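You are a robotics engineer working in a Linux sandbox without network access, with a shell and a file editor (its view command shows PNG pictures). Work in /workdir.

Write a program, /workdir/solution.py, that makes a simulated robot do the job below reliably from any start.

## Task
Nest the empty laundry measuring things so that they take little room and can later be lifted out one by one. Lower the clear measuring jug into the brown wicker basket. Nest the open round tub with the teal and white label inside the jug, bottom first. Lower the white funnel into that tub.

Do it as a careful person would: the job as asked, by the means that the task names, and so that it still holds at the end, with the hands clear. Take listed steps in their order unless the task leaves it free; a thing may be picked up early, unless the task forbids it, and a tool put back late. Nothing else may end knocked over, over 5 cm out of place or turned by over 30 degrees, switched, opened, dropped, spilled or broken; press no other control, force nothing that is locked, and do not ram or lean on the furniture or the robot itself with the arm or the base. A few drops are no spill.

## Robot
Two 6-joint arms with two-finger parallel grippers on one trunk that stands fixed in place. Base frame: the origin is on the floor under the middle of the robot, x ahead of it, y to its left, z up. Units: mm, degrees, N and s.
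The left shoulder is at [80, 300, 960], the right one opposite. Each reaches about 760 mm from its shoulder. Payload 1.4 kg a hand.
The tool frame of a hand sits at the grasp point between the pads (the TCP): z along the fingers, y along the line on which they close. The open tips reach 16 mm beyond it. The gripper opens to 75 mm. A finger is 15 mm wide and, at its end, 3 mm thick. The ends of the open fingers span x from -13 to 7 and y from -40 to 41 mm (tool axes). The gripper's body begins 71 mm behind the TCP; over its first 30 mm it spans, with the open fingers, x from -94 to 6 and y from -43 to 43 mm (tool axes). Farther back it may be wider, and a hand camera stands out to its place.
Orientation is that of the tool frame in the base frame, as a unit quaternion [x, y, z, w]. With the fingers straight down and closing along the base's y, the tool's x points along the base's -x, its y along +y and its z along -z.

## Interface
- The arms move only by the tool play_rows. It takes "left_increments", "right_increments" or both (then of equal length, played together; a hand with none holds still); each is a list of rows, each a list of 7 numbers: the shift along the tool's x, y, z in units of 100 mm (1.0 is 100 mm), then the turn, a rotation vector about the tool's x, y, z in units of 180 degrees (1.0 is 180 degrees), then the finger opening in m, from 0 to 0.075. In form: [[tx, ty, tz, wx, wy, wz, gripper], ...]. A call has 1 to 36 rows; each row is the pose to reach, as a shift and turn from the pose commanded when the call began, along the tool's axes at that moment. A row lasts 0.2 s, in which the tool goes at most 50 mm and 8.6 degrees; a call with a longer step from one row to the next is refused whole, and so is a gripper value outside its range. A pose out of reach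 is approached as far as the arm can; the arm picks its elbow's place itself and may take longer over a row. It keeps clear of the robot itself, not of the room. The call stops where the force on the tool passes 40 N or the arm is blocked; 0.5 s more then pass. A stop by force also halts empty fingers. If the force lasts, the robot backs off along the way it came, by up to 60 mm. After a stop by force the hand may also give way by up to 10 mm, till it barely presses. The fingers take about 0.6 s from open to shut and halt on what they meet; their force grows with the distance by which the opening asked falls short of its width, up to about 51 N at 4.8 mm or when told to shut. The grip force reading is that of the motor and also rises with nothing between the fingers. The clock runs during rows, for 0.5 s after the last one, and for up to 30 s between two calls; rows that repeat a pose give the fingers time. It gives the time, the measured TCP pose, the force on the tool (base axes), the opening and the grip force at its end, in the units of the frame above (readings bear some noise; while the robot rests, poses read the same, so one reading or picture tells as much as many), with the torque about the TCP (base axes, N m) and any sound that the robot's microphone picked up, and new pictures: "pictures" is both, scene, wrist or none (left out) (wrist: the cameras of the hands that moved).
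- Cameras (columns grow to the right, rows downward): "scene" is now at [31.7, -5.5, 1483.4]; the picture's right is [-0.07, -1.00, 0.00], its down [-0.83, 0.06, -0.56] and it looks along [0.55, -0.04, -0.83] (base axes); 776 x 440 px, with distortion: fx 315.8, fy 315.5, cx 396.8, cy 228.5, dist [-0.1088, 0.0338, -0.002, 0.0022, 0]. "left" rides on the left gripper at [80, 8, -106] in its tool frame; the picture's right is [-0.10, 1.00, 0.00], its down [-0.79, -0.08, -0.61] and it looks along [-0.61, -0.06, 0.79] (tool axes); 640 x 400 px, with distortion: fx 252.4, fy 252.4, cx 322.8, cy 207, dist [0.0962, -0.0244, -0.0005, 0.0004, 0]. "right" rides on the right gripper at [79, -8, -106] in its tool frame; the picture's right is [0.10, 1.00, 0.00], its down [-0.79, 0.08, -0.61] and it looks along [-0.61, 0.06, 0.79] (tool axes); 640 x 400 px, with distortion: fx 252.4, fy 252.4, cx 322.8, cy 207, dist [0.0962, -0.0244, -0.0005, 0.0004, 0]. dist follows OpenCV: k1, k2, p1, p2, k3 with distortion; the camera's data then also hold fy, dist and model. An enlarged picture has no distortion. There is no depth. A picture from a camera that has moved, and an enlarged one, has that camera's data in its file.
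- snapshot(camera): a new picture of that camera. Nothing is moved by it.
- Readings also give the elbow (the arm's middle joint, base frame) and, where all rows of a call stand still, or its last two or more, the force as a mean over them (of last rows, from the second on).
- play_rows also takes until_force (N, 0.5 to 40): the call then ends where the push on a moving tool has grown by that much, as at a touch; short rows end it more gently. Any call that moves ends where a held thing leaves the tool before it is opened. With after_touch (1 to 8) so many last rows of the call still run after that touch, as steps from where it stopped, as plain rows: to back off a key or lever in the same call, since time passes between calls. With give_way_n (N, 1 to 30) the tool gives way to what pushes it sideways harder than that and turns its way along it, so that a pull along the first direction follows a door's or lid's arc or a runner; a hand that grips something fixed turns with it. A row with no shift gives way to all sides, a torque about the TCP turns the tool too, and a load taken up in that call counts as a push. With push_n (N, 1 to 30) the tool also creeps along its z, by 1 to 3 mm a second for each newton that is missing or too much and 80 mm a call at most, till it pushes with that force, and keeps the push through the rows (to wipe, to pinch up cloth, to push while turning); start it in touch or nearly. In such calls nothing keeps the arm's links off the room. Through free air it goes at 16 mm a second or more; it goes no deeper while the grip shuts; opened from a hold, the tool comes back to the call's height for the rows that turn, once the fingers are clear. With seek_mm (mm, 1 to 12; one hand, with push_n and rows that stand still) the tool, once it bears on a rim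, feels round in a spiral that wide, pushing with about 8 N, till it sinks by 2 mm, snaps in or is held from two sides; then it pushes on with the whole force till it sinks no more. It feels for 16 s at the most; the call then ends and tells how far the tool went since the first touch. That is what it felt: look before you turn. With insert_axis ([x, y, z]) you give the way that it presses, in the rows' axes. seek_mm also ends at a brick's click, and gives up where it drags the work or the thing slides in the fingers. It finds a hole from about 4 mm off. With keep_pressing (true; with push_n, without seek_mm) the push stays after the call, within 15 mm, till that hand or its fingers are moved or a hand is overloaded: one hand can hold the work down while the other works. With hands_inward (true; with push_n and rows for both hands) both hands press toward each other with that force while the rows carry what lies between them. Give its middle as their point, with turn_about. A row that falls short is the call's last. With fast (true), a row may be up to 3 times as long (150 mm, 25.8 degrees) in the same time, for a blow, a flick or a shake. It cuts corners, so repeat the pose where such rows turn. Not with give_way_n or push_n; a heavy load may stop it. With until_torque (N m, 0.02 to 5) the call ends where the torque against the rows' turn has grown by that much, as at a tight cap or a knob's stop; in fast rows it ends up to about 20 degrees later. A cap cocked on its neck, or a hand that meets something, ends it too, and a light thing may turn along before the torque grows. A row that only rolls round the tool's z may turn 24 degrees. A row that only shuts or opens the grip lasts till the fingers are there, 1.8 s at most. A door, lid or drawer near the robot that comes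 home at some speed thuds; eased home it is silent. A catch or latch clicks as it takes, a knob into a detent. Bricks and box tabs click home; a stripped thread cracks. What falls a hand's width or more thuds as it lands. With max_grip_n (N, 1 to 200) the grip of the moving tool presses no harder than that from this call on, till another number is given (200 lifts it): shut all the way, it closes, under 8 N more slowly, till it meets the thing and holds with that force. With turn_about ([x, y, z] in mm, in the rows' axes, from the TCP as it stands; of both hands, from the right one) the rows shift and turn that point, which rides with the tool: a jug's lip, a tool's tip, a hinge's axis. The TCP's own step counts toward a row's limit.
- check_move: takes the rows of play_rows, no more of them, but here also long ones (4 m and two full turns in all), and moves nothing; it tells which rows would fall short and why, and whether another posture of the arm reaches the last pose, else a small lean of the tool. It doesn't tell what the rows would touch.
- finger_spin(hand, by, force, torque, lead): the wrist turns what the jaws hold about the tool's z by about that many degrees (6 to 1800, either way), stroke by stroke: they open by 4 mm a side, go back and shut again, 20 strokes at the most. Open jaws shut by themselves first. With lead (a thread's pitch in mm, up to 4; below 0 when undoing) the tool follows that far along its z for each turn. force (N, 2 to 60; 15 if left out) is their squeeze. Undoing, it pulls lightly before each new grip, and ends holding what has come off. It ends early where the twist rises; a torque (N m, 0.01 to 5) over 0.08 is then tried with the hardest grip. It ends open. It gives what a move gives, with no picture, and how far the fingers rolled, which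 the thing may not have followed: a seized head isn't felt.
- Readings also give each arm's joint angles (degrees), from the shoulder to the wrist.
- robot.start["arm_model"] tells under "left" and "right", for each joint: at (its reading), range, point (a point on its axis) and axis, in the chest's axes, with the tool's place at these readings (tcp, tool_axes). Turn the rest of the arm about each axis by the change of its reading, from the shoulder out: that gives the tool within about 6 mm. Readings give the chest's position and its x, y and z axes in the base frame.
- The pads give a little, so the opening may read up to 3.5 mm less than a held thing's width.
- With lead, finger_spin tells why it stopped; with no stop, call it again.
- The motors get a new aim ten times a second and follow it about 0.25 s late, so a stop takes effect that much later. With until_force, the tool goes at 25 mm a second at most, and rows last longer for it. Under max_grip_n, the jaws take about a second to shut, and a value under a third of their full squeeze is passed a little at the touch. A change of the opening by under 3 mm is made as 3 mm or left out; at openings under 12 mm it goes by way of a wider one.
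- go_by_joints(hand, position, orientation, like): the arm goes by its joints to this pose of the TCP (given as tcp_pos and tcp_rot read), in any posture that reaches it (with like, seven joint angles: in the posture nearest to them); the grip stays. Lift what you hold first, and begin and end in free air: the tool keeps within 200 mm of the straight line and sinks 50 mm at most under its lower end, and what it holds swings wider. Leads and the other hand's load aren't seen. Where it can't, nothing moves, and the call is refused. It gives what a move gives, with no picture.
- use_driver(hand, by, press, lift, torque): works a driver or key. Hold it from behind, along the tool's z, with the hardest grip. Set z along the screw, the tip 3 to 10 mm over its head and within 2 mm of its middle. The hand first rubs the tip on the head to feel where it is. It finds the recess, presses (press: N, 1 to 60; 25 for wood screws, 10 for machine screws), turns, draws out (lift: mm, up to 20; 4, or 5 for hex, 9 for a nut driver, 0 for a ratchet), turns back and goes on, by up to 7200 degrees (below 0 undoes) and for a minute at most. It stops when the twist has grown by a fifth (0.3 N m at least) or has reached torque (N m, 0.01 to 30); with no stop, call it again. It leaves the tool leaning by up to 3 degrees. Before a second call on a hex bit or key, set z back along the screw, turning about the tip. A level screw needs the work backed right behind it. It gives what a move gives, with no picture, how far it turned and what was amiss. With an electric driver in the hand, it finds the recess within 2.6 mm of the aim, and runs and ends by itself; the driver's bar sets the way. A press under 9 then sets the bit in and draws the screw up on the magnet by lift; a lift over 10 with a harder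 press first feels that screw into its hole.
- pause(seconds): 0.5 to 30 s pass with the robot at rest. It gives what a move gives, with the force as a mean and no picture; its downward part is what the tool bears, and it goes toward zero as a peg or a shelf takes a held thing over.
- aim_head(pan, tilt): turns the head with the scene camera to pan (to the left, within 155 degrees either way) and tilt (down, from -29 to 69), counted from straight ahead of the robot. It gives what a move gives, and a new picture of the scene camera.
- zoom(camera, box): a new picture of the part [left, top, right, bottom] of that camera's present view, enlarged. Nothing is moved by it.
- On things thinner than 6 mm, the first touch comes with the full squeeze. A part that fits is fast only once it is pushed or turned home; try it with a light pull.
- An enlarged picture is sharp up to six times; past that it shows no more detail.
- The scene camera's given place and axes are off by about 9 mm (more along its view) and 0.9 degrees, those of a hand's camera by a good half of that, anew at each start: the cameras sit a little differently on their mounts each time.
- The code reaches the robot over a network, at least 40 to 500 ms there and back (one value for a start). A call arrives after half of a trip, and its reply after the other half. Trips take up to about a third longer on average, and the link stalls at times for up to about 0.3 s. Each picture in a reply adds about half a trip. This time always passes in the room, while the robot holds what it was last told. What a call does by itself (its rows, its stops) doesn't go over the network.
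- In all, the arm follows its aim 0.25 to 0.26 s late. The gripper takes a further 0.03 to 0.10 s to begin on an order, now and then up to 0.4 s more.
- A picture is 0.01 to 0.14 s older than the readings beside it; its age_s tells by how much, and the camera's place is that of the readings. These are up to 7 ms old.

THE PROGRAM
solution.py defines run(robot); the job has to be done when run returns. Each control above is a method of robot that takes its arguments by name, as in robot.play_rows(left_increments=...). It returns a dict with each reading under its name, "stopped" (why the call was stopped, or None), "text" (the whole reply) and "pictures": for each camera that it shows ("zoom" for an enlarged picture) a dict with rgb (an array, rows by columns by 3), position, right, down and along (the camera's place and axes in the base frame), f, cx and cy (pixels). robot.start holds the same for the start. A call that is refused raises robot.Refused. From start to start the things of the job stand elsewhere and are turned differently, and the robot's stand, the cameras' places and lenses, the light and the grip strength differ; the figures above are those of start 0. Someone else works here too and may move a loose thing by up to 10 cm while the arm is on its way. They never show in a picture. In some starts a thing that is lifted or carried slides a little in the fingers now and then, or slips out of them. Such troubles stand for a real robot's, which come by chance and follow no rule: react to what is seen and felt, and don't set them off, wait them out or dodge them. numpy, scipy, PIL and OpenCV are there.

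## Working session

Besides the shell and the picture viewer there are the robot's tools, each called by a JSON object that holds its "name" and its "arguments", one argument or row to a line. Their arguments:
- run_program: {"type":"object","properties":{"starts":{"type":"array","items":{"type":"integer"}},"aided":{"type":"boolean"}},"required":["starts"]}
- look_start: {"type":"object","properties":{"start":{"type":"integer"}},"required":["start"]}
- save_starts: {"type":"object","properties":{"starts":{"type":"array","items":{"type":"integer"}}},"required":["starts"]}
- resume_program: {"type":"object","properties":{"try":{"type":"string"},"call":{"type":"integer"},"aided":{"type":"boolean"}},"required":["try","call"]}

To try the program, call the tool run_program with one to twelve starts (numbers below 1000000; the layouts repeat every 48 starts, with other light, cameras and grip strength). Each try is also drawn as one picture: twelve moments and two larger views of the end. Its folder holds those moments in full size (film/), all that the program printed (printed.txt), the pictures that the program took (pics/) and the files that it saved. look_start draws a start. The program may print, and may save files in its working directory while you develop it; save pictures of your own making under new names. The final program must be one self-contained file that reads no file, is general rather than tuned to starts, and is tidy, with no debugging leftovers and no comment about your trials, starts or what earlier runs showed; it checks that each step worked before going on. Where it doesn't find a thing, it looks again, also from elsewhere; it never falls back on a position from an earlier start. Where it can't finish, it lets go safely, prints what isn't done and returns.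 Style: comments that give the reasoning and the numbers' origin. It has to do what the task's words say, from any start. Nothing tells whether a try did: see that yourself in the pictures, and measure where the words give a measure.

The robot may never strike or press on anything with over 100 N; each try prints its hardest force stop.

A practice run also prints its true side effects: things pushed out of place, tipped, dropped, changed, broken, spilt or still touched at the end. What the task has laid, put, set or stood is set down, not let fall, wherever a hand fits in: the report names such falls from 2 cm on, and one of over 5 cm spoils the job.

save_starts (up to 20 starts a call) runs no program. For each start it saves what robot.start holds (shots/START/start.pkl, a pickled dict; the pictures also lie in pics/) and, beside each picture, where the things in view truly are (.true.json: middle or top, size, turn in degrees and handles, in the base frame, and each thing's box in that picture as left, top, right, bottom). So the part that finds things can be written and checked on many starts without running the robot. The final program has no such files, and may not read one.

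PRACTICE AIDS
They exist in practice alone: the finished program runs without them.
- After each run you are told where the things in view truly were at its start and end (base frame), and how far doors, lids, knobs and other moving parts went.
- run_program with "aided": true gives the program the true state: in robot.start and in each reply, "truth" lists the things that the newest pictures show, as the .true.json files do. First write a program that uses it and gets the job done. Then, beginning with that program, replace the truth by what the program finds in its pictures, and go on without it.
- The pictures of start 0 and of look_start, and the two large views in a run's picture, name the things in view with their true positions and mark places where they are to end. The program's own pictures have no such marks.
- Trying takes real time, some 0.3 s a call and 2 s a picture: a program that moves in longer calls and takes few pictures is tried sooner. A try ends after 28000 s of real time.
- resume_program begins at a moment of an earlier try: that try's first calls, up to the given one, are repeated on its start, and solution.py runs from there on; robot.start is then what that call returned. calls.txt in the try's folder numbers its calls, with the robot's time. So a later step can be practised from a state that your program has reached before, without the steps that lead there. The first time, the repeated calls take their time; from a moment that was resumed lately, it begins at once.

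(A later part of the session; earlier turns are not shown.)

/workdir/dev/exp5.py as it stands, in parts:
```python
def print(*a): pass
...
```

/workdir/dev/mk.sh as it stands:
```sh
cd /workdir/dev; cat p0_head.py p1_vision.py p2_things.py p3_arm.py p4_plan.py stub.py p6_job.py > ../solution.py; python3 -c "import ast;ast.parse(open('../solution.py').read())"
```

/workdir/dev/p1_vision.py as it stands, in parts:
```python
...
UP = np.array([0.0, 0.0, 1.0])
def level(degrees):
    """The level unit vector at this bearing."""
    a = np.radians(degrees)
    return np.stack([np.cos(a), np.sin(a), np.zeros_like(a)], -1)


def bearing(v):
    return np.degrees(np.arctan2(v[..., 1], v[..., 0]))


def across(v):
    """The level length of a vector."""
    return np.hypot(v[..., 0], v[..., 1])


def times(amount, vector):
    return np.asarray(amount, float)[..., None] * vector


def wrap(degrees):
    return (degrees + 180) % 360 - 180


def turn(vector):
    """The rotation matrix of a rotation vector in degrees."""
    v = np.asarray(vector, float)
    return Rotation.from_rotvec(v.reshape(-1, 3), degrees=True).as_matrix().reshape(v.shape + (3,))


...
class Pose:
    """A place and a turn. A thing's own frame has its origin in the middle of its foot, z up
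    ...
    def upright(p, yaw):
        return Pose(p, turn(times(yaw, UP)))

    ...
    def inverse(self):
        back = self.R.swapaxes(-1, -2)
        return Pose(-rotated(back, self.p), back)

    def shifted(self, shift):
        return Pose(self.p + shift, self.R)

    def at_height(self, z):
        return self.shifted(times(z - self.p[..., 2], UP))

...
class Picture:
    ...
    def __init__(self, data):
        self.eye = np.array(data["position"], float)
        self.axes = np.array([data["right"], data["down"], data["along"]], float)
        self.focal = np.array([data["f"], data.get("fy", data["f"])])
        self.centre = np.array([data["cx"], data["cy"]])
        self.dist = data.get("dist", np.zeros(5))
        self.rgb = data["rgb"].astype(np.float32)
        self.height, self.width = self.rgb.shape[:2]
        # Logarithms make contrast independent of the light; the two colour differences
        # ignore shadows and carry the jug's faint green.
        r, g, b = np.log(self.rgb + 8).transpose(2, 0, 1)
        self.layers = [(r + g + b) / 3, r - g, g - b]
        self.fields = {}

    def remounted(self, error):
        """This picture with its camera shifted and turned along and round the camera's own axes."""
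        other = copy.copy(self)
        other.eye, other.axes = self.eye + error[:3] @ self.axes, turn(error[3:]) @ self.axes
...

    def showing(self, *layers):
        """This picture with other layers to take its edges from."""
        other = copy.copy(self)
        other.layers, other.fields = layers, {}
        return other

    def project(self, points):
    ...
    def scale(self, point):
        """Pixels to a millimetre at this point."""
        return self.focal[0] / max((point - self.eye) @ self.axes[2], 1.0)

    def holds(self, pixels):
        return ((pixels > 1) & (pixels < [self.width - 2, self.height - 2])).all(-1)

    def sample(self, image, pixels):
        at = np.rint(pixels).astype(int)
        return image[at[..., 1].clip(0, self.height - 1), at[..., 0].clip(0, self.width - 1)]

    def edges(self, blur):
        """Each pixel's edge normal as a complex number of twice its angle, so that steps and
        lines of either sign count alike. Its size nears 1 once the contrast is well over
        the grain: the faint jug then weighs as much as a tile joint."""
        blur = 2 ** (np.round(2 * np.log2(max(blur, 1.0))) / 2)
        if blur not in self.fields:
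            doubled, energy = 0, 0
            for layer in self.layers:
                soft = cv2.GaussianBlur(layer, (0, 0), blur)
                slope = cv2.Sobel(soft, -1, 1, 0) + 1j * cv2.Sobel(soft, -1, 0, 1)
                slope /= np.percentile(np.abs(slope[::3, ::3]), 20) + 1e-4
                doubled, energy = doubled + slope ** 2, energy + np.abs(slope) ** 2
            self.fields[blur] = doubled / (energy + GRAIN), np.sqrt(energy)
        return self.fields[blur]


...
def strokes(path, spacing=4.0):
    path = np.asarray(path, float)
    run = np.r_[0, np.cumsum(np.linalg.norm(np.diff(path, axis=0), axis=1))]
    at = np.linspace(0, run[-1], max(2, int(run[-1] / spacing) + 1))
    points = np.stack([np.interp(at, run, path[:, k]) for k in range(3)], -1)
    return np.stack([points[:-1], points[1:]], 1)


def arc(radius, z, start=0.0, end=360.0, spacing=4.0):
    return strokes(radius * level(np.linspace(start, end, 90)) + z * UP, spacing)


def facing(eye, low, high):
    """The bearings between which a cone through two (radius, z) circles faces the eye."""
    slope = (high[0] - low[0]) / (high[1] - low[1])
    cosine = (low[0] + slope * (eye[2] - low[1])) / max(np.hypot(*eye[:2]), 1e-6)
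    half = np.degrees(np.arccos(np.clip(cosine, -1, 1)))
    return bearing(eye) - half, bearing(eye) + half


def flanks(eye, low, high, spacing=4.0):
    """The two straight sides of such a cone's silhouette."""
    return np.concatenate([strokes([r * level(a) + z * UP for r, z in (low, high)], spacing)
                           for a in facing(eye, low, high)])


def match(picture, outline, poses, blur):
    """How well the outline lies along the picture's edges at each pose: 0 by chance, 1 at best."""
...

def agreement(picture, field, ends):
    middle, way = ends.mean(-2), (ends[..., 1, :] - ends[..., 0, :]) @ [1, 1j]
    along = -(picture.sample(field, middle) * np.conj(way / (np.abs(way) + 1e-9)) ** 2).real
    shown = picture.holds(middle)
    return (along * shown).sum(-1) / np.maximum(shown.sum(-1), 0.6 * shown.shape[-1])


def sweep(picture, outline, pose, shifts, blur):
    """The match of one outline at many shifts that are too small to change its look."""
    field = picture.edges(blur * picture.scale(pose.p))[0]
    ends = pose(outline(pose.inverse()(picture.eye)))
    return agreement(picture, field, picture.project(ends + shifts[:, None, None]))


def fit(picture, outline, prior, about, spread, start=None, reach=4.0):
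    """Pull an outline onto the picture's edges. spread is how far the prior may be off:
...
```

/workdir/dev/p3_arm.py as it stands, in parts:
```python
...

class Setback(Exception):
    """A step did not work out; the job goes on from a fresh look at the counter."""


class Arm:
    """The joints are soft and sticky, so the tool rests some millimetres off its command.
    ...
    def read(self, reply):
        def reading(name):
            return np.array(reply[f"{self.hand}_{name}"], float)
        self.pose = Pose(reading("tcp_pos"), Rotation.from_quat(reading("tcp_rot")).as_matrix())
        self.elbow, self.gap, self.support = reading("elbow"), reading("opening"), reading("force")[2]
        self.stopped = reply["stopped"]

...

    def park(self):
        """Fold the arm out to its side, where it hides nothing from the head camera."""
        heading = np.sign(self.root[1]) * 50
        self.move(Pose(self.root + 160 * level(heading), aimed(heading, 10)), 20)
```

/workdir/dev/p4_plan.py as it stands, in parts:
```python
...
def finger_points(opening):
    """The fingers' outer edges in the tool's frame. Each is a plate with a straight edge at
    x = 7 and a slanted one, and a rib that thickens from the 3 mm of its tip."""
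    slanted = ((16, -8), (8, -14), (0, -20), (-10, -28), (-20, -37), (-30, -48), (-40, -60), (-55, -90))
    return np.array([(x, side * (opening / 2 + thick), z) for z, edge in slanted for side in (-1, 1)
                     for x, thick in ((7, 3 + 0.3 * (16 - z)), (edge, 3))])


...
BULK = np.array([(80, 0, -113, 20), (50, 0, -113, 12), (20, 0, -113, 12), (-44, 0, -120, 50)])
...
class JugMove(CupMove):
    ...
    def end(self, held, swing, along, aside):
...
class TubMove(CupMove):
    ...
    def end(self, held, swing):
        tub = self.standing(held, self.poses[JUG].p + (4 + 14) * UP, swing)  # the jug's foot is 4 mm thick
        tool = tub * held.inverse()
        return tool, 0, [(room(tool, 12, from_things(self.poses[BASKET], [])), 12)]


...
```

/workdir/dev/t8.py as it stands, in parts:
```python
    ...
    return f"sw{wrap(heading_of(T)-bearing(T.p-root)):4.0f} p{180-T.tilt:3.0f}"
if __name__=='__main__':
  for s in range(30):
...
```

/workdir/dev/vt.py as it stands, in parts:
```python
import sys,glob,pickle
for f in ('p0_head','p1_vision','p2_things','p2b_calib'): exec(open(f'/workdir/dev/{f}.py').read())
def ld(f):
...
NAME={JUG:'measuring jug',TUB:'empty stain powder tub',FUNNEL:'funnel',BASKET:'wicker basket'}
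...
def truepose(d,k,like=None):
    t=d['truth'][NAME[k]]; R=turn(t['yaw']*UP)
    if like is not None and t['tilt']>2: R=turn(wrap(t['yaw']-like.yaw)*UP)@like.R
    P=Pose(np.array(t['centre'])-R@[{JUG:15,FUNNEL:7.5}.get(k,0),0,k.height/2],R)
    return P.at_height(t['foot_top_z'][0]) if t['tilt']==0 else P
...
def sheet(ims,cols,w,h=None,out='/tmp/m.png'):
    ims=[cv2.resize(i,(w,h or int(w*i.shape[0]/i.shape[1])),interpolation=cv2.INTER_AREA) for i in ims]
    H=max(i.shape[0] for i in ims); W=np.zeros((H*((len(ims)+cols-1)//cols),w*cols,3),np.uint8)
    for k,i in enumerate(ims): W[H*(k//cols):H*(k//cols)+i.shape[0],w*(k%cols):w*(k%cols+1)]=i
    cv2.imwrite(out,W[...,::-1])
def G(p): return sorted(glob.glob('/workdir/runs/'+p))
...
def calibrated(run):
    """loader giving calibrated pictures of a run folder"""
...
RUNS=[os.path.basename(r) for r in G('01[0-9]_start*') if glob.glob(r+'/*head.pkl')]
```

View /tmp/m.png

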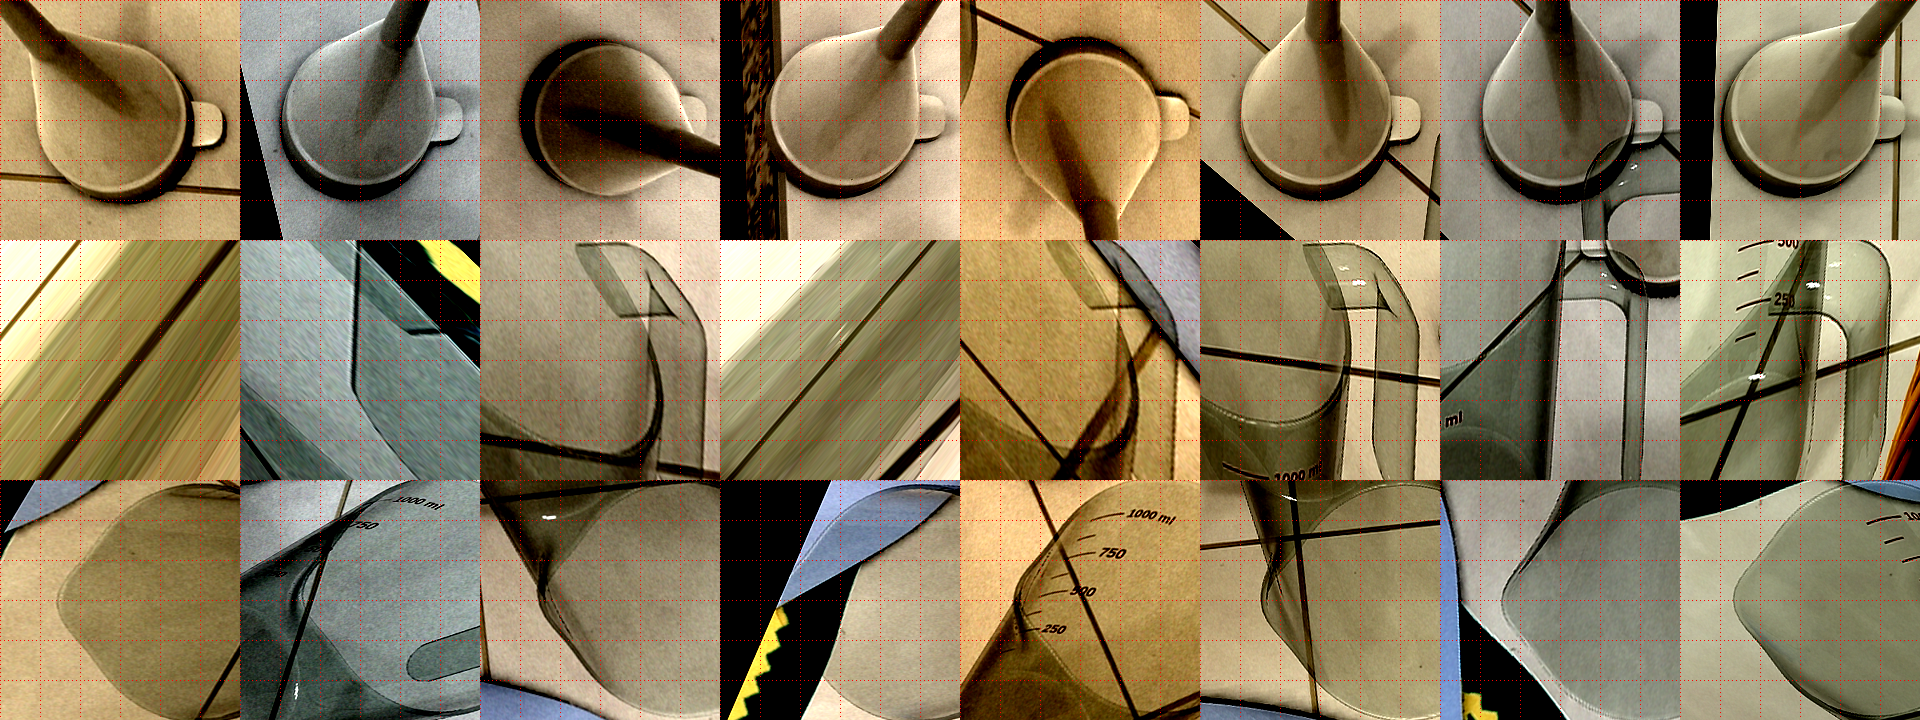

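```bash
cd /workdir/dev && cat > p2_things.py <<'EOF'


# ---------------------------------------------------------------- the things
# Their shapes were measured in enlarged pictures. A circle is given as (radius, height).

def cone(eye, low, high, spacing=4.0):
    """The silhouette of an opaque cone's sides and of its low end."""
    ends = (0, 360) if eye[2] < low[1] else facing(eye, low, high)
    return np.concatenate([flanks(eye, low, high, spacing), arc(*low, *ends, spacing)])


def jug_body(eye):
    return np.concatenate([cone(eye, (49.5, 4), (59, 144)), arc(59, 144, -150, 150)])


def jug_marks(eye):
    """The edges of the strap handle and the spout's lip; the jug is clear, so all of it shows."""
    a = np.linspace(-45, 45, 30)
    lip = times(59 + 13 * np.exp(-(a / 20) ** 2), level(180 + a)) + 144 * UP
    strap = ((60, 131), (86, 131), (94, 127), (99, 118), (99, 48))
    return np.concatenate([strokes(lip, 3)] + [strokes([(r, y, z) for r, z in strap], 3) for y in (-10, 10)])


def tub_body(eye):
    low, high = (46.5, 3), (51.5, 124)
    near = facing(eye, low, high)
    stripe = arc(51, 109, *near)  # the lower edge of the teal line
    return np.concatenate([cone(eye, low, high), stripe, arc(*high, *((0, 360) if eye[2] > 124 else near))])


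def funnel_body(eye):
    mouth, lip, neck, tip = (37.5, 0), (37, 6.5), (8, 51), (6, 85)
    parts = [cone(eye, lip, neck, 3), flanks(eye, neck, tip, 2), arc(*mouth, *facing(eye, mouth, (37.5, 6)), 3)]
    return np.concatenate(parts + [arc(4.5, 85, spacing=2)] * int(eye[2] > 85))


def funnel_marks(eye):
    """The tab's edge, as far as the cone leaves it in sight."""
    edge = strokes([(x, y, 2) for x, y in ((37, -11), (47, -11), (51, -9), (52.5, -5), (52.5, 5), (51, 9), (47, 11), (37, 11))], 2)
    way = eye - edge[:, 0]
    sight = edge[:, :1] + times(np.arange(4, 70, 4.0), (way / np.linalg.norm(way, axis=1, keepdims=True))[:, None])
    hidden = across(sight) < np.interp(sight[..., 2], [0, 6.5, 51, 85], [37, 37, 8, 6], left=0, right=0)
    return edge[~hidden.any(1)]


class Kind:
    """A round thing. Its body looks the same however it is turned; its marks show the turn."""

    def __init__(self, name, radius, height, body=None, marks=None):
        self.name, self.radius, self.height, self.body, self.marks = name, radius, height, body, marks

    def outline(self, eye):
        return np.concatenate([self.body(eye), self.marks(eye)]) if self.marks else self.body(eye)


JUG = Kind("jug", 59.5, 145, jug_body, jug_marks)
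TUB = Kind("tub", 52, 125, tub_body)
FUNNEL = Kind("funnel", 45, 85, funnel_body, funnel_marks)

# The basket is 360 x 250 mm at its rope rim and tapers to 310 x 200 mm inside. Its wall is
# taken as 14 mm to either side of a rounded rectangle.
BASKET = Kind("basket", 220, 130)
BASKET_HALF, BASKET_CORNER, BASKET_WALL, BASKET_FLOOR = np.array([169, 114]), 30, 14, 7
EOF
sed -i 's/^class Setback/ROOTS = {"left": np.array([60.0, 300.0, 960.0]), "right": np.array([60.0, -300.0, 960.0])}  # on the first joints\n\n\nclass Setback/' p3_arm.py
cat > p2c_find.py <<'EOF'


# ---------------------------------------------------------------- finding things in a picture

def lattice(half_x, half_y, step):
    xs, ys = (np.arange(-(half // step), half // step + 1) * step for half in (half_x, half_y))
    return np.stack(np.meshgrid(xs, ys, [0.0]), -1).reshape(-1, 3)


def likely_places(picture, kind, middle, half_x, half_y):
    """(match, place) of an upright thing's body, the best in each 100 mm square of a region."""
    shifts, found = lattice(50, 50, 4), []
    for square in middle + lattice(half_x, half_y, 100):
        if picture.holds(picture.project(square)):
            scores = sweep(picture, kind.body, Pose.upright(square, bearing(square)), shifts, 1.6)
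            found.append((scores.max(), square + shifts[scores.argmax()]))
    return found


def turned_to_fit(picture, kind, pose, span=180):
    """The pose, turned about its own axis so that the handle or tab lies where it shows."""
    if not kind.marks:
        return pose
    poses = [pose * Pose.upright(np.zeros(3), angle) for angle in np.arange(-span, span, 3.0)]
    field = picture.edges(0.8 * picture.scale(pose.p))[0]

    def evidence(candidate):
        along, shown = alignment(picture, field, picture.project(candidate(kind.marks(candidate.inverse()(picture.eye)))))
        # Marks that should show and don't count against a turn; hidden ones say nothing.
        return ((along - 0.15) * shown).sum()

    return max(poses, key=evidence)


def settled(picture, kind, pose, slack):
    """The pose and match of a thing that stands within slack of this pose."""
    shifts = lattice(slack, slack, 2 if slack < 30 else 3)
    pose = pose.shifted(shifts[sweep(picture, kind.body, pose, shifts, 1.2).argmax()])
    pose = turned_to_fit(picture, kind, fit(picture, kind.body, pose, pose.p, [10, 10, 0, 0, 0, 0], reach=3)[0])
    return fit(picture, kind.outline, pose, pose.p, [10, 10, 0, 0, 0, 5], reach=2)


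def basket_in(picture, middle, half_x, half_y):
    """The basket's pose and match. Along the far side and both ends, its rim must be wicker
    coloured and what lies just beyond must not."""
    brown = picture.layers[1] + picture.layers[2]
    # The logarithm of red over blue is about 0.8 for wicker, and under 0.35 for tiles and cloth.
    wicker = np.clip((brown - 0.35) / 0.25, 0, 1)
    corners = [(BASKET_HALF + 4 - 33) * np.sign(level(a + 45)[:2]) + 33 * level(np.linspace(a, a + 90, 6))[:, :2]
               for a in range(0, 360, 90)]
    path = np.concatenate(corners + [corners[0][:1]])
    rim = strokes(np.c_[path, np.full(len(path), 123.0)], 10)
    best = Pose.upright(middle, 0), 0
    for step, shifts, angles in ((12, lattice(half_x, half_y, 12), np.arange(0, 180, 6.0)),
                                 (4, lattice(16, 16, 4), np.arange(-6, 7, 1.5)), (1.5, lattice(5, 5, 1), np.arange(-1.5, 2, 0.5))):
        soft = cv2.GaussianBlur(wicker, (0, 0), 0.5 * step * picture.scale(middle))
        start, best = best[0], (None, -1)
        for angle in angles:
            pose = Pose.upright(start.p, start.yaw + angle)
            ends = pose(rim)
            points, sight = ends.mean(1), ends.mean(1) - picture.eye
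            outward = np.cross(ends[:, 1] - ends[:, 0], -sight)
            outward /= np.linalg.norm(outward, axis=1, keepdims=True)
            skyline = outward[:, 2] > -0.25
            # The rope is 7 mm in radius; it is sampled on both sides of its edge.
            inner, outer = (picture.project((points + (7 + side * (step + 1.5)) * outward)[skyline] + shifts[:, None]) for side in (-1, 1))
            shown = picture.holds(outer) & picture.holds(inner)
            contrast = (picture.sample(soft, inner) - picture.sample(soft, outer)) * shown
            scores = contrast.sum(1) / np.maximum(shown.sum(1), 0.6 * shown.shape[1])
            if scores.max() > best[1]:
                best = pose.shifted(shifts[scores.argmax()]), scores.max()
    return best
EOF
python3 - <<'EOF'
s=open('p1_vision.py').read()
a=s.index('def agreement'); b=s.index('def sweep')
s=s[:a]+'''def alignment(picture, field, ends):
    """For strokes given by their ends in the picture: how well an edge runs along each, and
    whether it is in sight."""
    middle, way = ends.mean(-2), (ends[..., 1, :] - ends[..., 0, :]) @ [1, 1j]
    return -(picture.sample(field, middle) * np.conj(way / (np.abs(way) + 1e-9)) ** 2).real, picture.holds(middle)


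def agreement(picture, field, ends):
    along, shown = alignment(picture, field, ends)
    return (along * shown).sum(-1) / np.maximum(shown.sum(-1), 0.6 * shown.shape[-1])


'''+s[b:]
open('p1_vision.py','w').write(s)
EOF
sed -i "s/'p2b_calib')/'p2b_calib','p2c_find')/" vt.py
cat > t10.py <<'EOF'
from vt import *
import time
for r in RUNS:
    L=calibrated(r); T=[L(f) for f in G(r+'/*tile?.pkl')]; d=T[1][0]; d['truth'].update({k:v for k,v in T[0][0]['truth'].items()}); o=r[-7:]; t0=time.time()
    for k in (JUG,TUB,FUNNEL):
        P=truepose(d,k); c=sorted([x for _,p in T for x in likely_places(p,k,np.array([550,0,750.]),200,700)],key=lambda x:-x[0])
        good=[s for s,q in c if np.linalg.norm(q-P.p)<8]; bad=[(s,q) for s,q in c if np.linalg.norm(q-P.p)>25]
        near=min(NAME,key=lambda j:np.linalg.norm(truepose(d,j).p-bad[0][1]))
        o+=f' | {k.name} {max(good+[0]):.2f}/{bad[0][0]:.2f}{near.name[0]}'
        fs=G(r+f'/*_z_{k.name}.pkl')
        if fs:
            Q,m=settled(L(fs[0])[1],k,Pose.upright(P.p+[5,4,0],bearing(P.p)),12); o+=f' {(Q.p-P.p)[:2].round(1)} y{wrap(Q.yaw-P.yaw)*(k!=TUB):.0f} {m:.2f}'
    d,p=L(G(r+'/*head.pkl')[-1]); P=truepose(T[1][0],BASKET); Q,m=basket_in(p,np.array([550,0,750.]),180,500)
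    d,p=L(G(r+'/*z_basket.pkl')[0]); Q2,m2=basket_in(p,Q.p,24,24)
    print(o,f'| b {(Q.p-P.p)[:2].round()} {m:.2f} {(Q2.p-P.p)[:2].round()} y{wrap(2*(Q2.yaw-P.yaw))/2:.0f} {m2:.2f} {time.time()-t0:.0f}s')
EOF
python3 t10.py
```

```text
_start0 | jug 0.52/0.28t [ 1.1 -1.6] y-0 0.40 | tub 0.62/0.32j [-0.6 -0.8] y0 0.72 | funnel 0.53/0.33f [-2.6 -0.8] y-1 0.75 | b [-4. -1.] 0.92 [-3. -2.] y0 0.99 17s
start12 | jug 0.62/0.33t [ 1.1 -3.8] y-13 0.39 | tub 0.63/0.32f [0.1 0.5] y-0 0.79 | funnel 0.62/0.32t [-1.4 -0.8] y-0 0.69 | b [-4. -1.] 0.65 [-5. -1.] y0 0.76 8s
start14 | jug 0.51/0.29b [ 0.3 -1. ] y-1 0.52 | tub 0.70/0.33b [-0.3 -0.3] y-0 0.75 | funnel 0.47/0.37t [-1.7 -0.6] y1 0.77 | b [-4.  0.] 0.78 [-3. -1.] y0 0.95 10s
start17 | jug 0.58/0.26j [-0.6 -3.2] y0 0.62 | tub 0.49/0.34j [ 0.8 -0.4] y-0 0.73 | funnel 0.61/0.38j [-0.2 -1.2] y-1 0.72 | b [-3.  0.] 0.92 [-3. -1.] y0 0.87 9s
start19 | jug 0.48/0.41j [-0.2 -3.2] y1 0.45 | tub 0.53/0.34j [-0.2 -0.7] y-0 0.63 | funnel 0.65/0.38f [-2.3 -1.1] y1 0.74 | b [-3.  0.] 0.95 [-3. -2.] y0 0.99 10s
start26 | jug 0.60/0.40j [ 1.3 -3.7] y1 0.51 | tub 0.59/0.39j [ 0.8 -1. ] y0 0.76 | funnel 0.73/0.43f [-1.2 -2. ] y-1 0.78 | b [-3. -1.] 0.93 [-2. -2.] y0 0.97 8s
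start28 | jug 0.59/0.38t [-1.4 -3.4] y2 0.66 | tub 0.68/0.33j [-0.  -0.8] y0 0.76 | funnel 0.58/0.40t [-1.7  0.1] y-1 0.78 | b [-5.  2.] 0.66 [-4. -1.] y0 0.89 12s
_start8 | jug 0.66/0.34j [ 0.2 -2.9] y0 0.60 | tub 0.62/0.40j [ 0.6 -0.7] y0 0.81 | funnel 0.59/0.35t [-0.6 -1.5] y-0 0.78 | b [-3. -1.] 0.89 [ 1. -2.] y0 0.92 8s
start49 | jug 0.47/0.26b | tub 0.53/0.32j | funnel 0.56/0.36b | b [-3.  1.] 0.95 [-2. -1.] y0 0.99 10s
start50 | jug 0.68/0.36f | tub 0.69/0.40j | funnel 0.61/0.39f | b [-2. -1.] 0.96 [-3. -2.] y0 0.97 10s
start51 | jug 0.64/0.37f | tub 0.68/0.41j | funnel 0.74/0.39j | b [-4.  0.] 0.79 [-2. -1.] y0 0.95 11s
start53 | jug 0.49/0.31t | tub 0.69/0.28j | funnel 0.68/0.34t | b [-3.  0.] 0.80 [-3. -1.] y0 0.94 9s
start56 | jug 0.60/0.32b | tub 0.59/0.32j | funnel 0.67/0.33f | b [-2. -1.] 0.93 [-2. -2.] y0 0.96 10s
start58 | jug 0.67/0.33t | tub 0.67/0.38j | funnel 0.60/0.40b | b [-2.  0.] 0.98 [-2. -1.] y0 0.99 9s
start66 | jug 0.62/0.58b | tub 0.51/0.49b | funnel 0.66/0.35j | b [-3.  0.] 0.91 [-3. -1.] y-0 0.98 10s
start73 | jug 0.50/0.41b | tub 0.60/0.39j | funnel 0.55/0.35f | b [-3. -1.] 0.91 [-2. -2.] y0 0.98 11s
```

```bash
cd /workdir/dev && cat > t11.py <<'EOF'
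from vt import *
def rays(p):
    u,v=np.meshgrid(np.arange(p.width),np.arange(p.height))
    return np.stack([(u-p.centre[0])/p.focal[0],(v-p.centre[1])/p.focal[1],np.ones(u.shape)],-1)@p.axes
def warp(ref,p):
    at=ref.project(p.eye+500*rays(p)).astype(np.float32); return cv2.remap(ref.rgb,at[...,0],at[...,1],cv2.INTER_LINEAR,borderMode=cv2.BORDER_REPLICATE)
def haze(rgb,k): return rgb[...,2]-k*rgb[...,0]
if __name__=='__main__':
  ims=[]
  for s in (51,56,58,66):
    r=f'013_start{s}'; L=calibrated(r); fs=G(r+'/*_z_basket.pkl'); d0,ref=L(fs[0])
    B=truepose(d0,BASKET); px=ref.sample(ref.rgb,ref.project(B(lattice(130,50,3)+7*UP))); k=np.median(px[:,2]/px[:,0]); print(k)
    for f in (fs[-3],G(r+'/*z_hover_tub.pkl')[-1]):
        d,p=L(f); w=warp(ref,p); sc=np.median(px[:,0])
        for h in (haze(p.rgb,k),haze(p.rgb,k)-haze(w,k)):
            ims.append(np.repeat(np.clip(60+cv2.GaussianBlur(h,(0,0),1)/sc*600,0,255).astype(np.uint8)[:,138:638,None],3,2))
  sheet(ims,4,400)
EOF
python3 t11.py
```

```text
0.47115386
0.4642857
0.42857143
0.42307693
```

View /tmp/m.png

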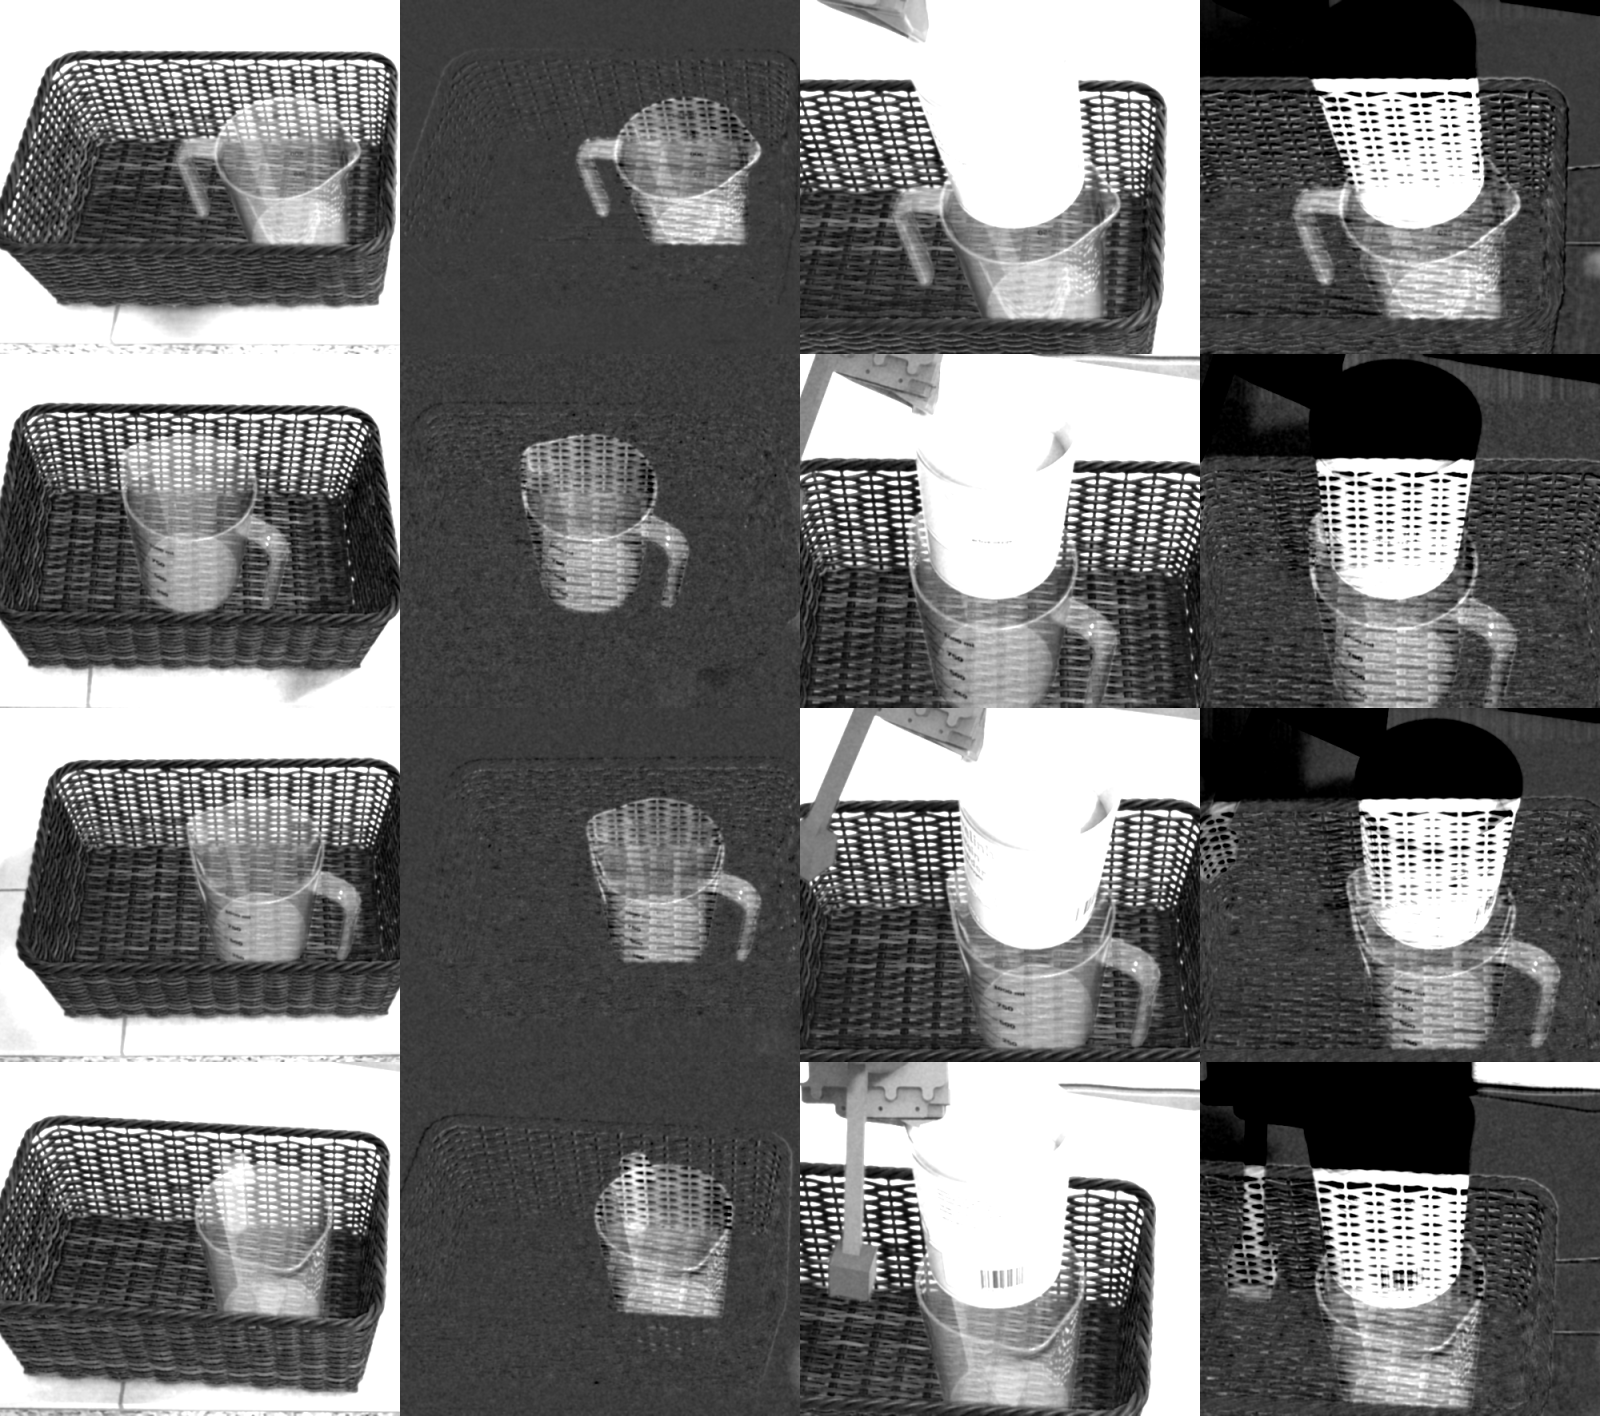

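```bash
cd /workdir/dev && python3 - <<'EOF'
s=open('p1_vision.py').read()
s=s.replace('''        self.fields = {}

    def remounted''','''        self.fields = {}
        self.clear = np.zeros((self.height, self.width), np.uint8)  # where nothing is known to be in the way
        self.clear[2:-2, 2:-2] = 1

    def remounted''')
s=s.replace('''        return ((pixels > 1) & (pixels < [self.width - 2, self.height - 2])).all(-1)
''','''        return self.sample(self.clear, pixels) > 0

    def area(self, points, margin):
        """The convex area that these points cover in the picture, widened by margin in mm."""
        ring = margin * level(np.arange(0, 360, 30.0)) @ self.axes
        corners = self.project((points[:, None] + ring).reshape(-1, 3)).clip(-5000, 5000)
        return cv2.fillConvexPoly(np.zeros_like(self.clear), cv2.convexHull(corners.astype(np.int32)), 1)

    def within(self, area):
        """This picture with only that area counted as in sight."""
        other = copy.copy(self)
        other.clear = self.clear & area
        return other

    def behind(self, points, margin):
        """This picture with something convex in the way."""
        return self.within(1 - self.area(points, margin))
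''')
open('p1_vision.py','w').write(s)
s=open('p2c_find.py').read()
s=s.replace('''    corners = [(BASKET_HALF + 4 - 33) * np.sign(level(a + 45)[:2]) + 33 * level(np.linspace(a, a + 90, 6))[:, :2]
               for a in range(0, 360, 90)]
    path = np.concatenate(corners + [corners[0][:1]])
    rim = strokes(np.c_[path, np.full(len(path), 123.0)], 10)
''','').replace("ends = pose(rim)","ends = pose(BASKET_ROPE)")
s+='''

def into_basket(picture, basket):
    """The picture without what the basket's near wall hides."""
    rope = basket(BASKET_ROPE[:, 0] * [0.96, 0.94, 1])
    return picture.within(picture.area(np.r_[rope, rope + 200 * level(bearing(basket.p - picture.eye))], 0))


def haze(picture, basket):
    """The picture as it shows the clear jug in the basket. Wicker, lit or shaded, has a fixed
    share of blue to red; the jug adds grey, and so blue beyond that share."""
    floor = picture.project(basket(lattice(140, 90, 3) + BASKET_FLOOR * UP))
    red, _, blue = picture.sample(picture.rgb, floor[picture.holds(floor)]).T + 1
    share = np.percentile(blue / red, 30)
    grey = ((picture.rgb[..., 2] - share * picture.rgb[..., 0]) / np.median(red)).astype(np.float32)
    # Opening takes out the bright gaps of the weave, and leaves the jug's silhouette.
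    size = int(6 * picture.scale(basket.p)) | 1
    solid = cv2.morphologyEx(cv2.GaussianBlur(grey, (0, 0), 1), cv2.MORPH_OPEN, np.ones((size, size)))
    return picture.showing(*[{'g':grey.clip(None, 0.3),'s':solid.clip(None, 0.3)}[c] for c in MODE])
'''
open('p2c_find.py','w').write(s)
s=open('p2_things.py').read()
s+='''BASKET_ROPE = strokes([np.sign(level(a // 90 * 90 + 45)) * [140, 85, 0] + 33 * level(a) + 121 * UP
                       for a in np.arange(0, 361, 10.0) + 5], 10)
'''
open('p2_things.py','w').write(s)
s=open('p3_arm.py').read()
s=s.replace('''    def park(self):''','''    def hiding(self, picture):
        """The picture with this arm in the way: the fingers, the camera and its stalk, the
        gripper's body, the wrist and the forearm."""
        parts = [(finger_points(self.gap), 4), (BULK[:1, :3], 22), (BULK[:3, :3], 9),
                 (np.array([(x, y, -85) for x in (-85, -3) for y in (-35, 35)] + [(-44, 0, -240)]), 25)]
        for points, margin in parts:
            picture = picture.behind(self.pose(points), margin)
        return picture.behind(np.array([self.pose([-44, 0, -220]), self.elbow]), 55)

    def park(self):''')
open('p3_arm.py','w').write(s)
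EOF
sed -i "s/'p2c_find')/'p2c_find','p3_arm','p4_plan')/" vt.py
cat >> vt.py <<'EOF'
def arms(d):
    out={}
    for h,a in d['arms'].items():
        A=Arm.__new__(Arm); A.pose=Pose(a['p'],a['R']); A.elbow=a['elbow']; A.gap=a['gap']; out[h]=A
    return out
def masked(d,p):
    for A in arms(d).values(): p=A.hiding(p)
    return p
ARUNS=[r for r in RUNS if r>'011']
def shade(p,im):
    im=im.copy(); im[p.clear==0]=im[p.clear==0]*[1,.6,.6]; return im
EOF
cat > t12.py <<'EOF'
import vt
from vt import *
for r in ARUNS:
    L=calibrated(r)
    for f in G(r+'/*z_basket.pkl')+G(r+'/*z_hover_tub.pkl')[:1]:
        d,p=L(f); J=truepose(d,JUG); B=truepose(d,BASKET); T=truepose(d,TUB)
        if J.p[2]<755 or J.p[2]>765 or (755<T.p[2]<770): continue
        p=into_basket(masked(d,p),B)
        if 'hover' in f: p=p.behind(T(np.r_[arc(48,0),arc(52,125)][:,0]),3)
        o=r[-2:]+f[-9:-4]
        for vt.MODE in ('g','s','gs'):
            h=haze(p,B); g=lattice(60,110,3); P0=Pose.upright(B.at_height(757).p,J.yaw); sc=sweep(h,JUG.body,P0,g,1.2); e=np.linalg.norm(P0.p+g-J.p,axis=1)
            Q,m=settled(h,JUG,Pose.upright(J.p+[5,4,0],J.yaw),20)
            o+=f' | {sc[e<6].max():.2f}/{sc[e>20].max():.2f} {(Q.p-J.p)[:2].round(1)} y{wrap(Q.yaw-J.yaw):.0f} {m:.2f}'
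        print(o)
EOF
python3 t12.py
```

```text
49asket | 0.58/0.32 [ 1.6 -1.8] y-44 0.39 | 0.50/0.36 [1.7 2.2] y33 0.49 | 0.60/0.37 [ 1.9 -2. ] y-44 0.40
49asket | 0.58/0.40 [ 1.7 -1.9] y-47 0.43 | 0.50/0.33 [2.6 2.4] y32 0.44 | 0.62/0.42 [ 1.9 -1.9] y-47 0.40
49r_tub | 0.69/0.48 [ 0.8 -1.9] y1 0.62 | 0.56/0.56 [0.8 1.7] y-4 0.45 | 0.72/0.50 [ 0.9 -2. ] y1 0.62
50asket | 0.41/0.31 [-0.2 -1.6] y105 0.30 | 0.37/0.38 [1.  1.1] y-0 0.44 | 0.42/0.36 [-0.8 -1.6] y-2 0.36
50asket | 0.47/0.36 [ 1.1 -1.6] y-2 0.36 | 0.39/0.36 [1.5 0.7] y-3 0.45 | 0.50/0.35 [ 1.1 -1.2] y-2 0.41
50asket | 0.47/0.33 [ 0.7 -1.2] y133 0.37 | 0.40/0.34 [1.5 0.6] y-3 0.42 | 0.48/0.34 [ 0.5 -1. ] y132 0.37
50r_tub | 0.55/0.37 [ 0.4 -1.3] y116 0.54 | 0.44/0.50 [-2.   0.5] y4 0.50 | 0.56/0.36 [ 0.6 -1. ] y174 0.49
51asket | 0.55/0.36 [1.5 0.2] y-3 0.51 | 0.61/0.39 [ 2.8 -0. ] y0 0.58 | 0.61/0.39 [ 1.6 -0.2] y-1 0.56
51r_tub | 0.60/0.47 [ 0.7 -0. ] y-3 0.48 | 0.64/0.51 [1.2 0.9] y-2 0.54 | 0.67/0.51 [0.7 0.1] y-2 0.52
53asket | 0.46/0.31 [ 1.3 -0.7] y2 0.40 | 0.59/0.39 [0.9 1.4] y1 0.53 | 0.55/0.32 [ 1.2 -0.5] y2 0.42
53asket | 0.47/0.34 [ 1.2 -0.8] y2 0.44 | 0.61/0.36 [0.9 1.5] y5 0.53 | 0.56/0.35 [ 1.3 -0.3] y3 0.44
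56asket | 0.52/0.35 [0.6 0.1] y123 0.40 | 0.61/0.41 [1.  1.1] y-4 0.58 | 0.58/0.37 [0.5 0.2] y122 0.41
56r_tub | 0.53/0.39 [ 0.5 -0.2] y103 0.50 | 0.46/0.45 [0.8 1. ] y-4 0.54 | 0.56/0.42 [ 0.5 -0.1] y103 0.51
58asket | 0.42/0.38 [9.5 0.9] y-3 0.44 | 0.50/0.34 [2.4 1.9] y-2 0.49 | 0.50/0.40 [ 0.4 -1.6] y1 0.46
58r_tub | 0.52/0.52 [11.5  1.1] y153 0.53 | 0.50/0.48 [11.2  3.9] y156 0.46 | 0.62/0.52 [ 0.6 -1.4] y1 0.50
66asket | 0.50/0.35 [ 2.4 -0.5] y-1 0.43 | 0.65/0.49 [2.9 0.5] y4 0.48 | 0.60/0.39 [ 2.6 -0.9] y-1 0.53
66r_tub | 0.65/0.51 [ 1.5 -0.1] y3 0.49 | 0.72/0.59 [0.5 0.4] y-48 0.55 | 0.73/0.53 [ 1.7 -0.2] y3 0.52
73asket | 0.57/0.33 [-0.5 -3. ] y1 0.41 | 0.52/0.42 [0.1 0.6] y110 0.47 | 0.56/0.32 [-0.6 -2.8] y1 0.49
73r_tub | 0.59/0.41 [-0.4 -1.5] y147 0.45 | 0.48/0.48 [13.7  7.5] y153 0.48 | 0.56/0.44 [-0.  -2.8] y1 0.56
```

```bash
cd /workdir/dev && python3 - <<'EOF'
s=open('p1_vision.py').read()
s=s.replace('''    def showing(self, *layers):
        """This picture with other layers to take its edges from."""
        other = copy.copy(self)
        other.layers, other.fields = layers, {}''','''    def showing(self, layers, faint):
        """This picture with other layers to take its edges from, in which steps of less than
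        faint count as grain."""
        other = copy.copy(self)
        other.layers, other.faint, other.fields = layers, faint, {}''')
s=s.replace("        self.fields = {}\n        self.clear","        self.faint, self.fields = 0.001, {}\n        self.clear")
s=s.replace("20) + 1e-4","20) + 0.4 * self.faint / blur")
open('p1_vision.py','w').write(s)
s=open('p2c_find.py').read()
s=s.replace("picture.showing(*[{'g':grey.clip(None, 0.3),'s':solid.clip(None, 0.3)}[c] for c in MODE])","picture.showing([grey.clip(None, MODE[1]), MODE[2]*solid.clip(None, MODE[1])], MODE[0])")
open('p2c_find.py','w').write(s)
s=open('t12.py').read()
s=s.replace("('g','s','gs')","((.05,.3,1),(.08,.25,2),(.1,.2,3))")
open('t12.py','w').write(s)
EOF
python3 t12.py
```

```text
49asket | 0.45/0.24 [ 2.2 -2.2] y66 0.26 | 0.40/0.21 [ 2.9 -2.3] y-3 0.25 | 0.37/0.20 [ 3.2 -2.4] y-3 0.25
49asket | 0.46/0.26 [ 2.4 -2.3] y66 0.27 | 0.39/0.23 [ 2.9 -2.4] y-3 0.24 | 0.35/0.22 [ 3.  -2.5] y-3 0.25
49r_tub | 0.54/0.31 [ 1.6 -2.1] y4 0.38 | 0.48/0.29 [ 2.5 -2.5] y-5 0.26 | 0.45/0.30 [-0.1  1. ] y3 0.27
50asket | 0.27/0.22 [-0.3 -0.9] y0 0.22 | 0.21/0.20 [ 0.1 -0.6] y2 0.21 | 0.20/0.19 [ 0.2 -0.3] y2 0.22
50asket | 0.32/0.22 [ 0.1 -0.4] y132 0.29 | 0.23/0.17 [ 0.2 -0.2] y132 0.23 | 0.22/0.17 [ 1.2 -1.9] y-1 0.20
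50asket | 0.31/0.22 [ 0.2 -0.5] y132 0.29 | 0.24/0.18 [ 0.3 -0.3] y132 0.23 | 0.23/0.17 [ 1.3 -0.8] y-2 0.24
50r_tub | 0.35/0.25 [-0.2 -0.7] y104 0.29 | 0.28/0.20 [-0.2 -0.4] y104 0.23 | 0.27/0.20 [-0.2 -0.2] y2 0.25
51asket | 0.45/0.23 [1.6 0. ] y-1 0.38 | 0.41/0.22 [2.  0.4] y-1 0.34 | 0.41/0.22 [2.3 0.8] y-1 0.33
51r_tub | 0.47/0.28 [0.6 0.3] y-2 0.37 | 0.43/0.29 [1.  0.8] y-3 0.32 | 0.43/0.31 [1.8 1.3] y-3 0.30
53asket | 0.41/0.19 [ 1.2 -0.2] y2 0.32 | 0.39/0.19 [1.4 0.1] y2 0.28 | 0.37/0.19 [1.2 0.6] y-1 0.29
53asket | 0.42/0.20 [1.1 0. ] y2 0.35 | 0.40/0.19 [1.2 0.3] y2 0.30 | 0.39/0.20 [1.4 0.4] y2 0.31
56asket | 0.42/0.22 [ 0.8 -0.2] y3 0.30 | 0.40/0.20 [ 0.9 -0.2] y3 0.30 | 0.40/0.19 [ 1.  -0.2] y3 0.31
56r_tub | 0.42/0.27 [0.4 0.1] y109 0.35 | 0.38/0.27 [ 0.9 -0.1] y3 0.25 | 0.37/0.27 [0.5 0.4] y-5 0.29
58asket | 0.32/0.26 [ 0.7 -1.7] y1 0.32 | 0.29/0.22 [ 0.7 -1.8] y1 0.29 | 0.31/0.20 [3.  1.3] y-3 0.28
58r_tub | 0.37/0.34 [ 0.7 -1.5] y1 0.35 | 0.34/0.32 [9.6 1.7] y-2 0.27 | 0.34/0.32 [9.5 2. ] y-2 0.26
66asket | 0.38/0.26 [1.8 0.1] y3 0.26 | 0.37/0.26 [2.3 0.1] y3 0.27 | 0.38/0.28 [2.9 0.3] y3 0.28
66r_tub | 0.51/0.37 [1.3 0.1] y4 0.36 | 0.48/0.36 [0.3 0. ] y-48 0.30 | 0.48/0.38 [0.1 0.1] y-47 0.32
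73asket | 0.35/0.20 [ 0.1 -2.6] y2 0.35 | 0.32/0.21 [ 0.6 -2.7] y1 0.31 | 0.32/0.23 [ 0.6 -2.7] y2 0.28
73r_tub | 0.39/0.29 [ 0.7 -3. ] y1 0.38 | 0.35/0.28 [ 0.9 -3.1] y1 0.32 | 0.36/0.29 [ 0.6 -3.1] y2 0.27
```

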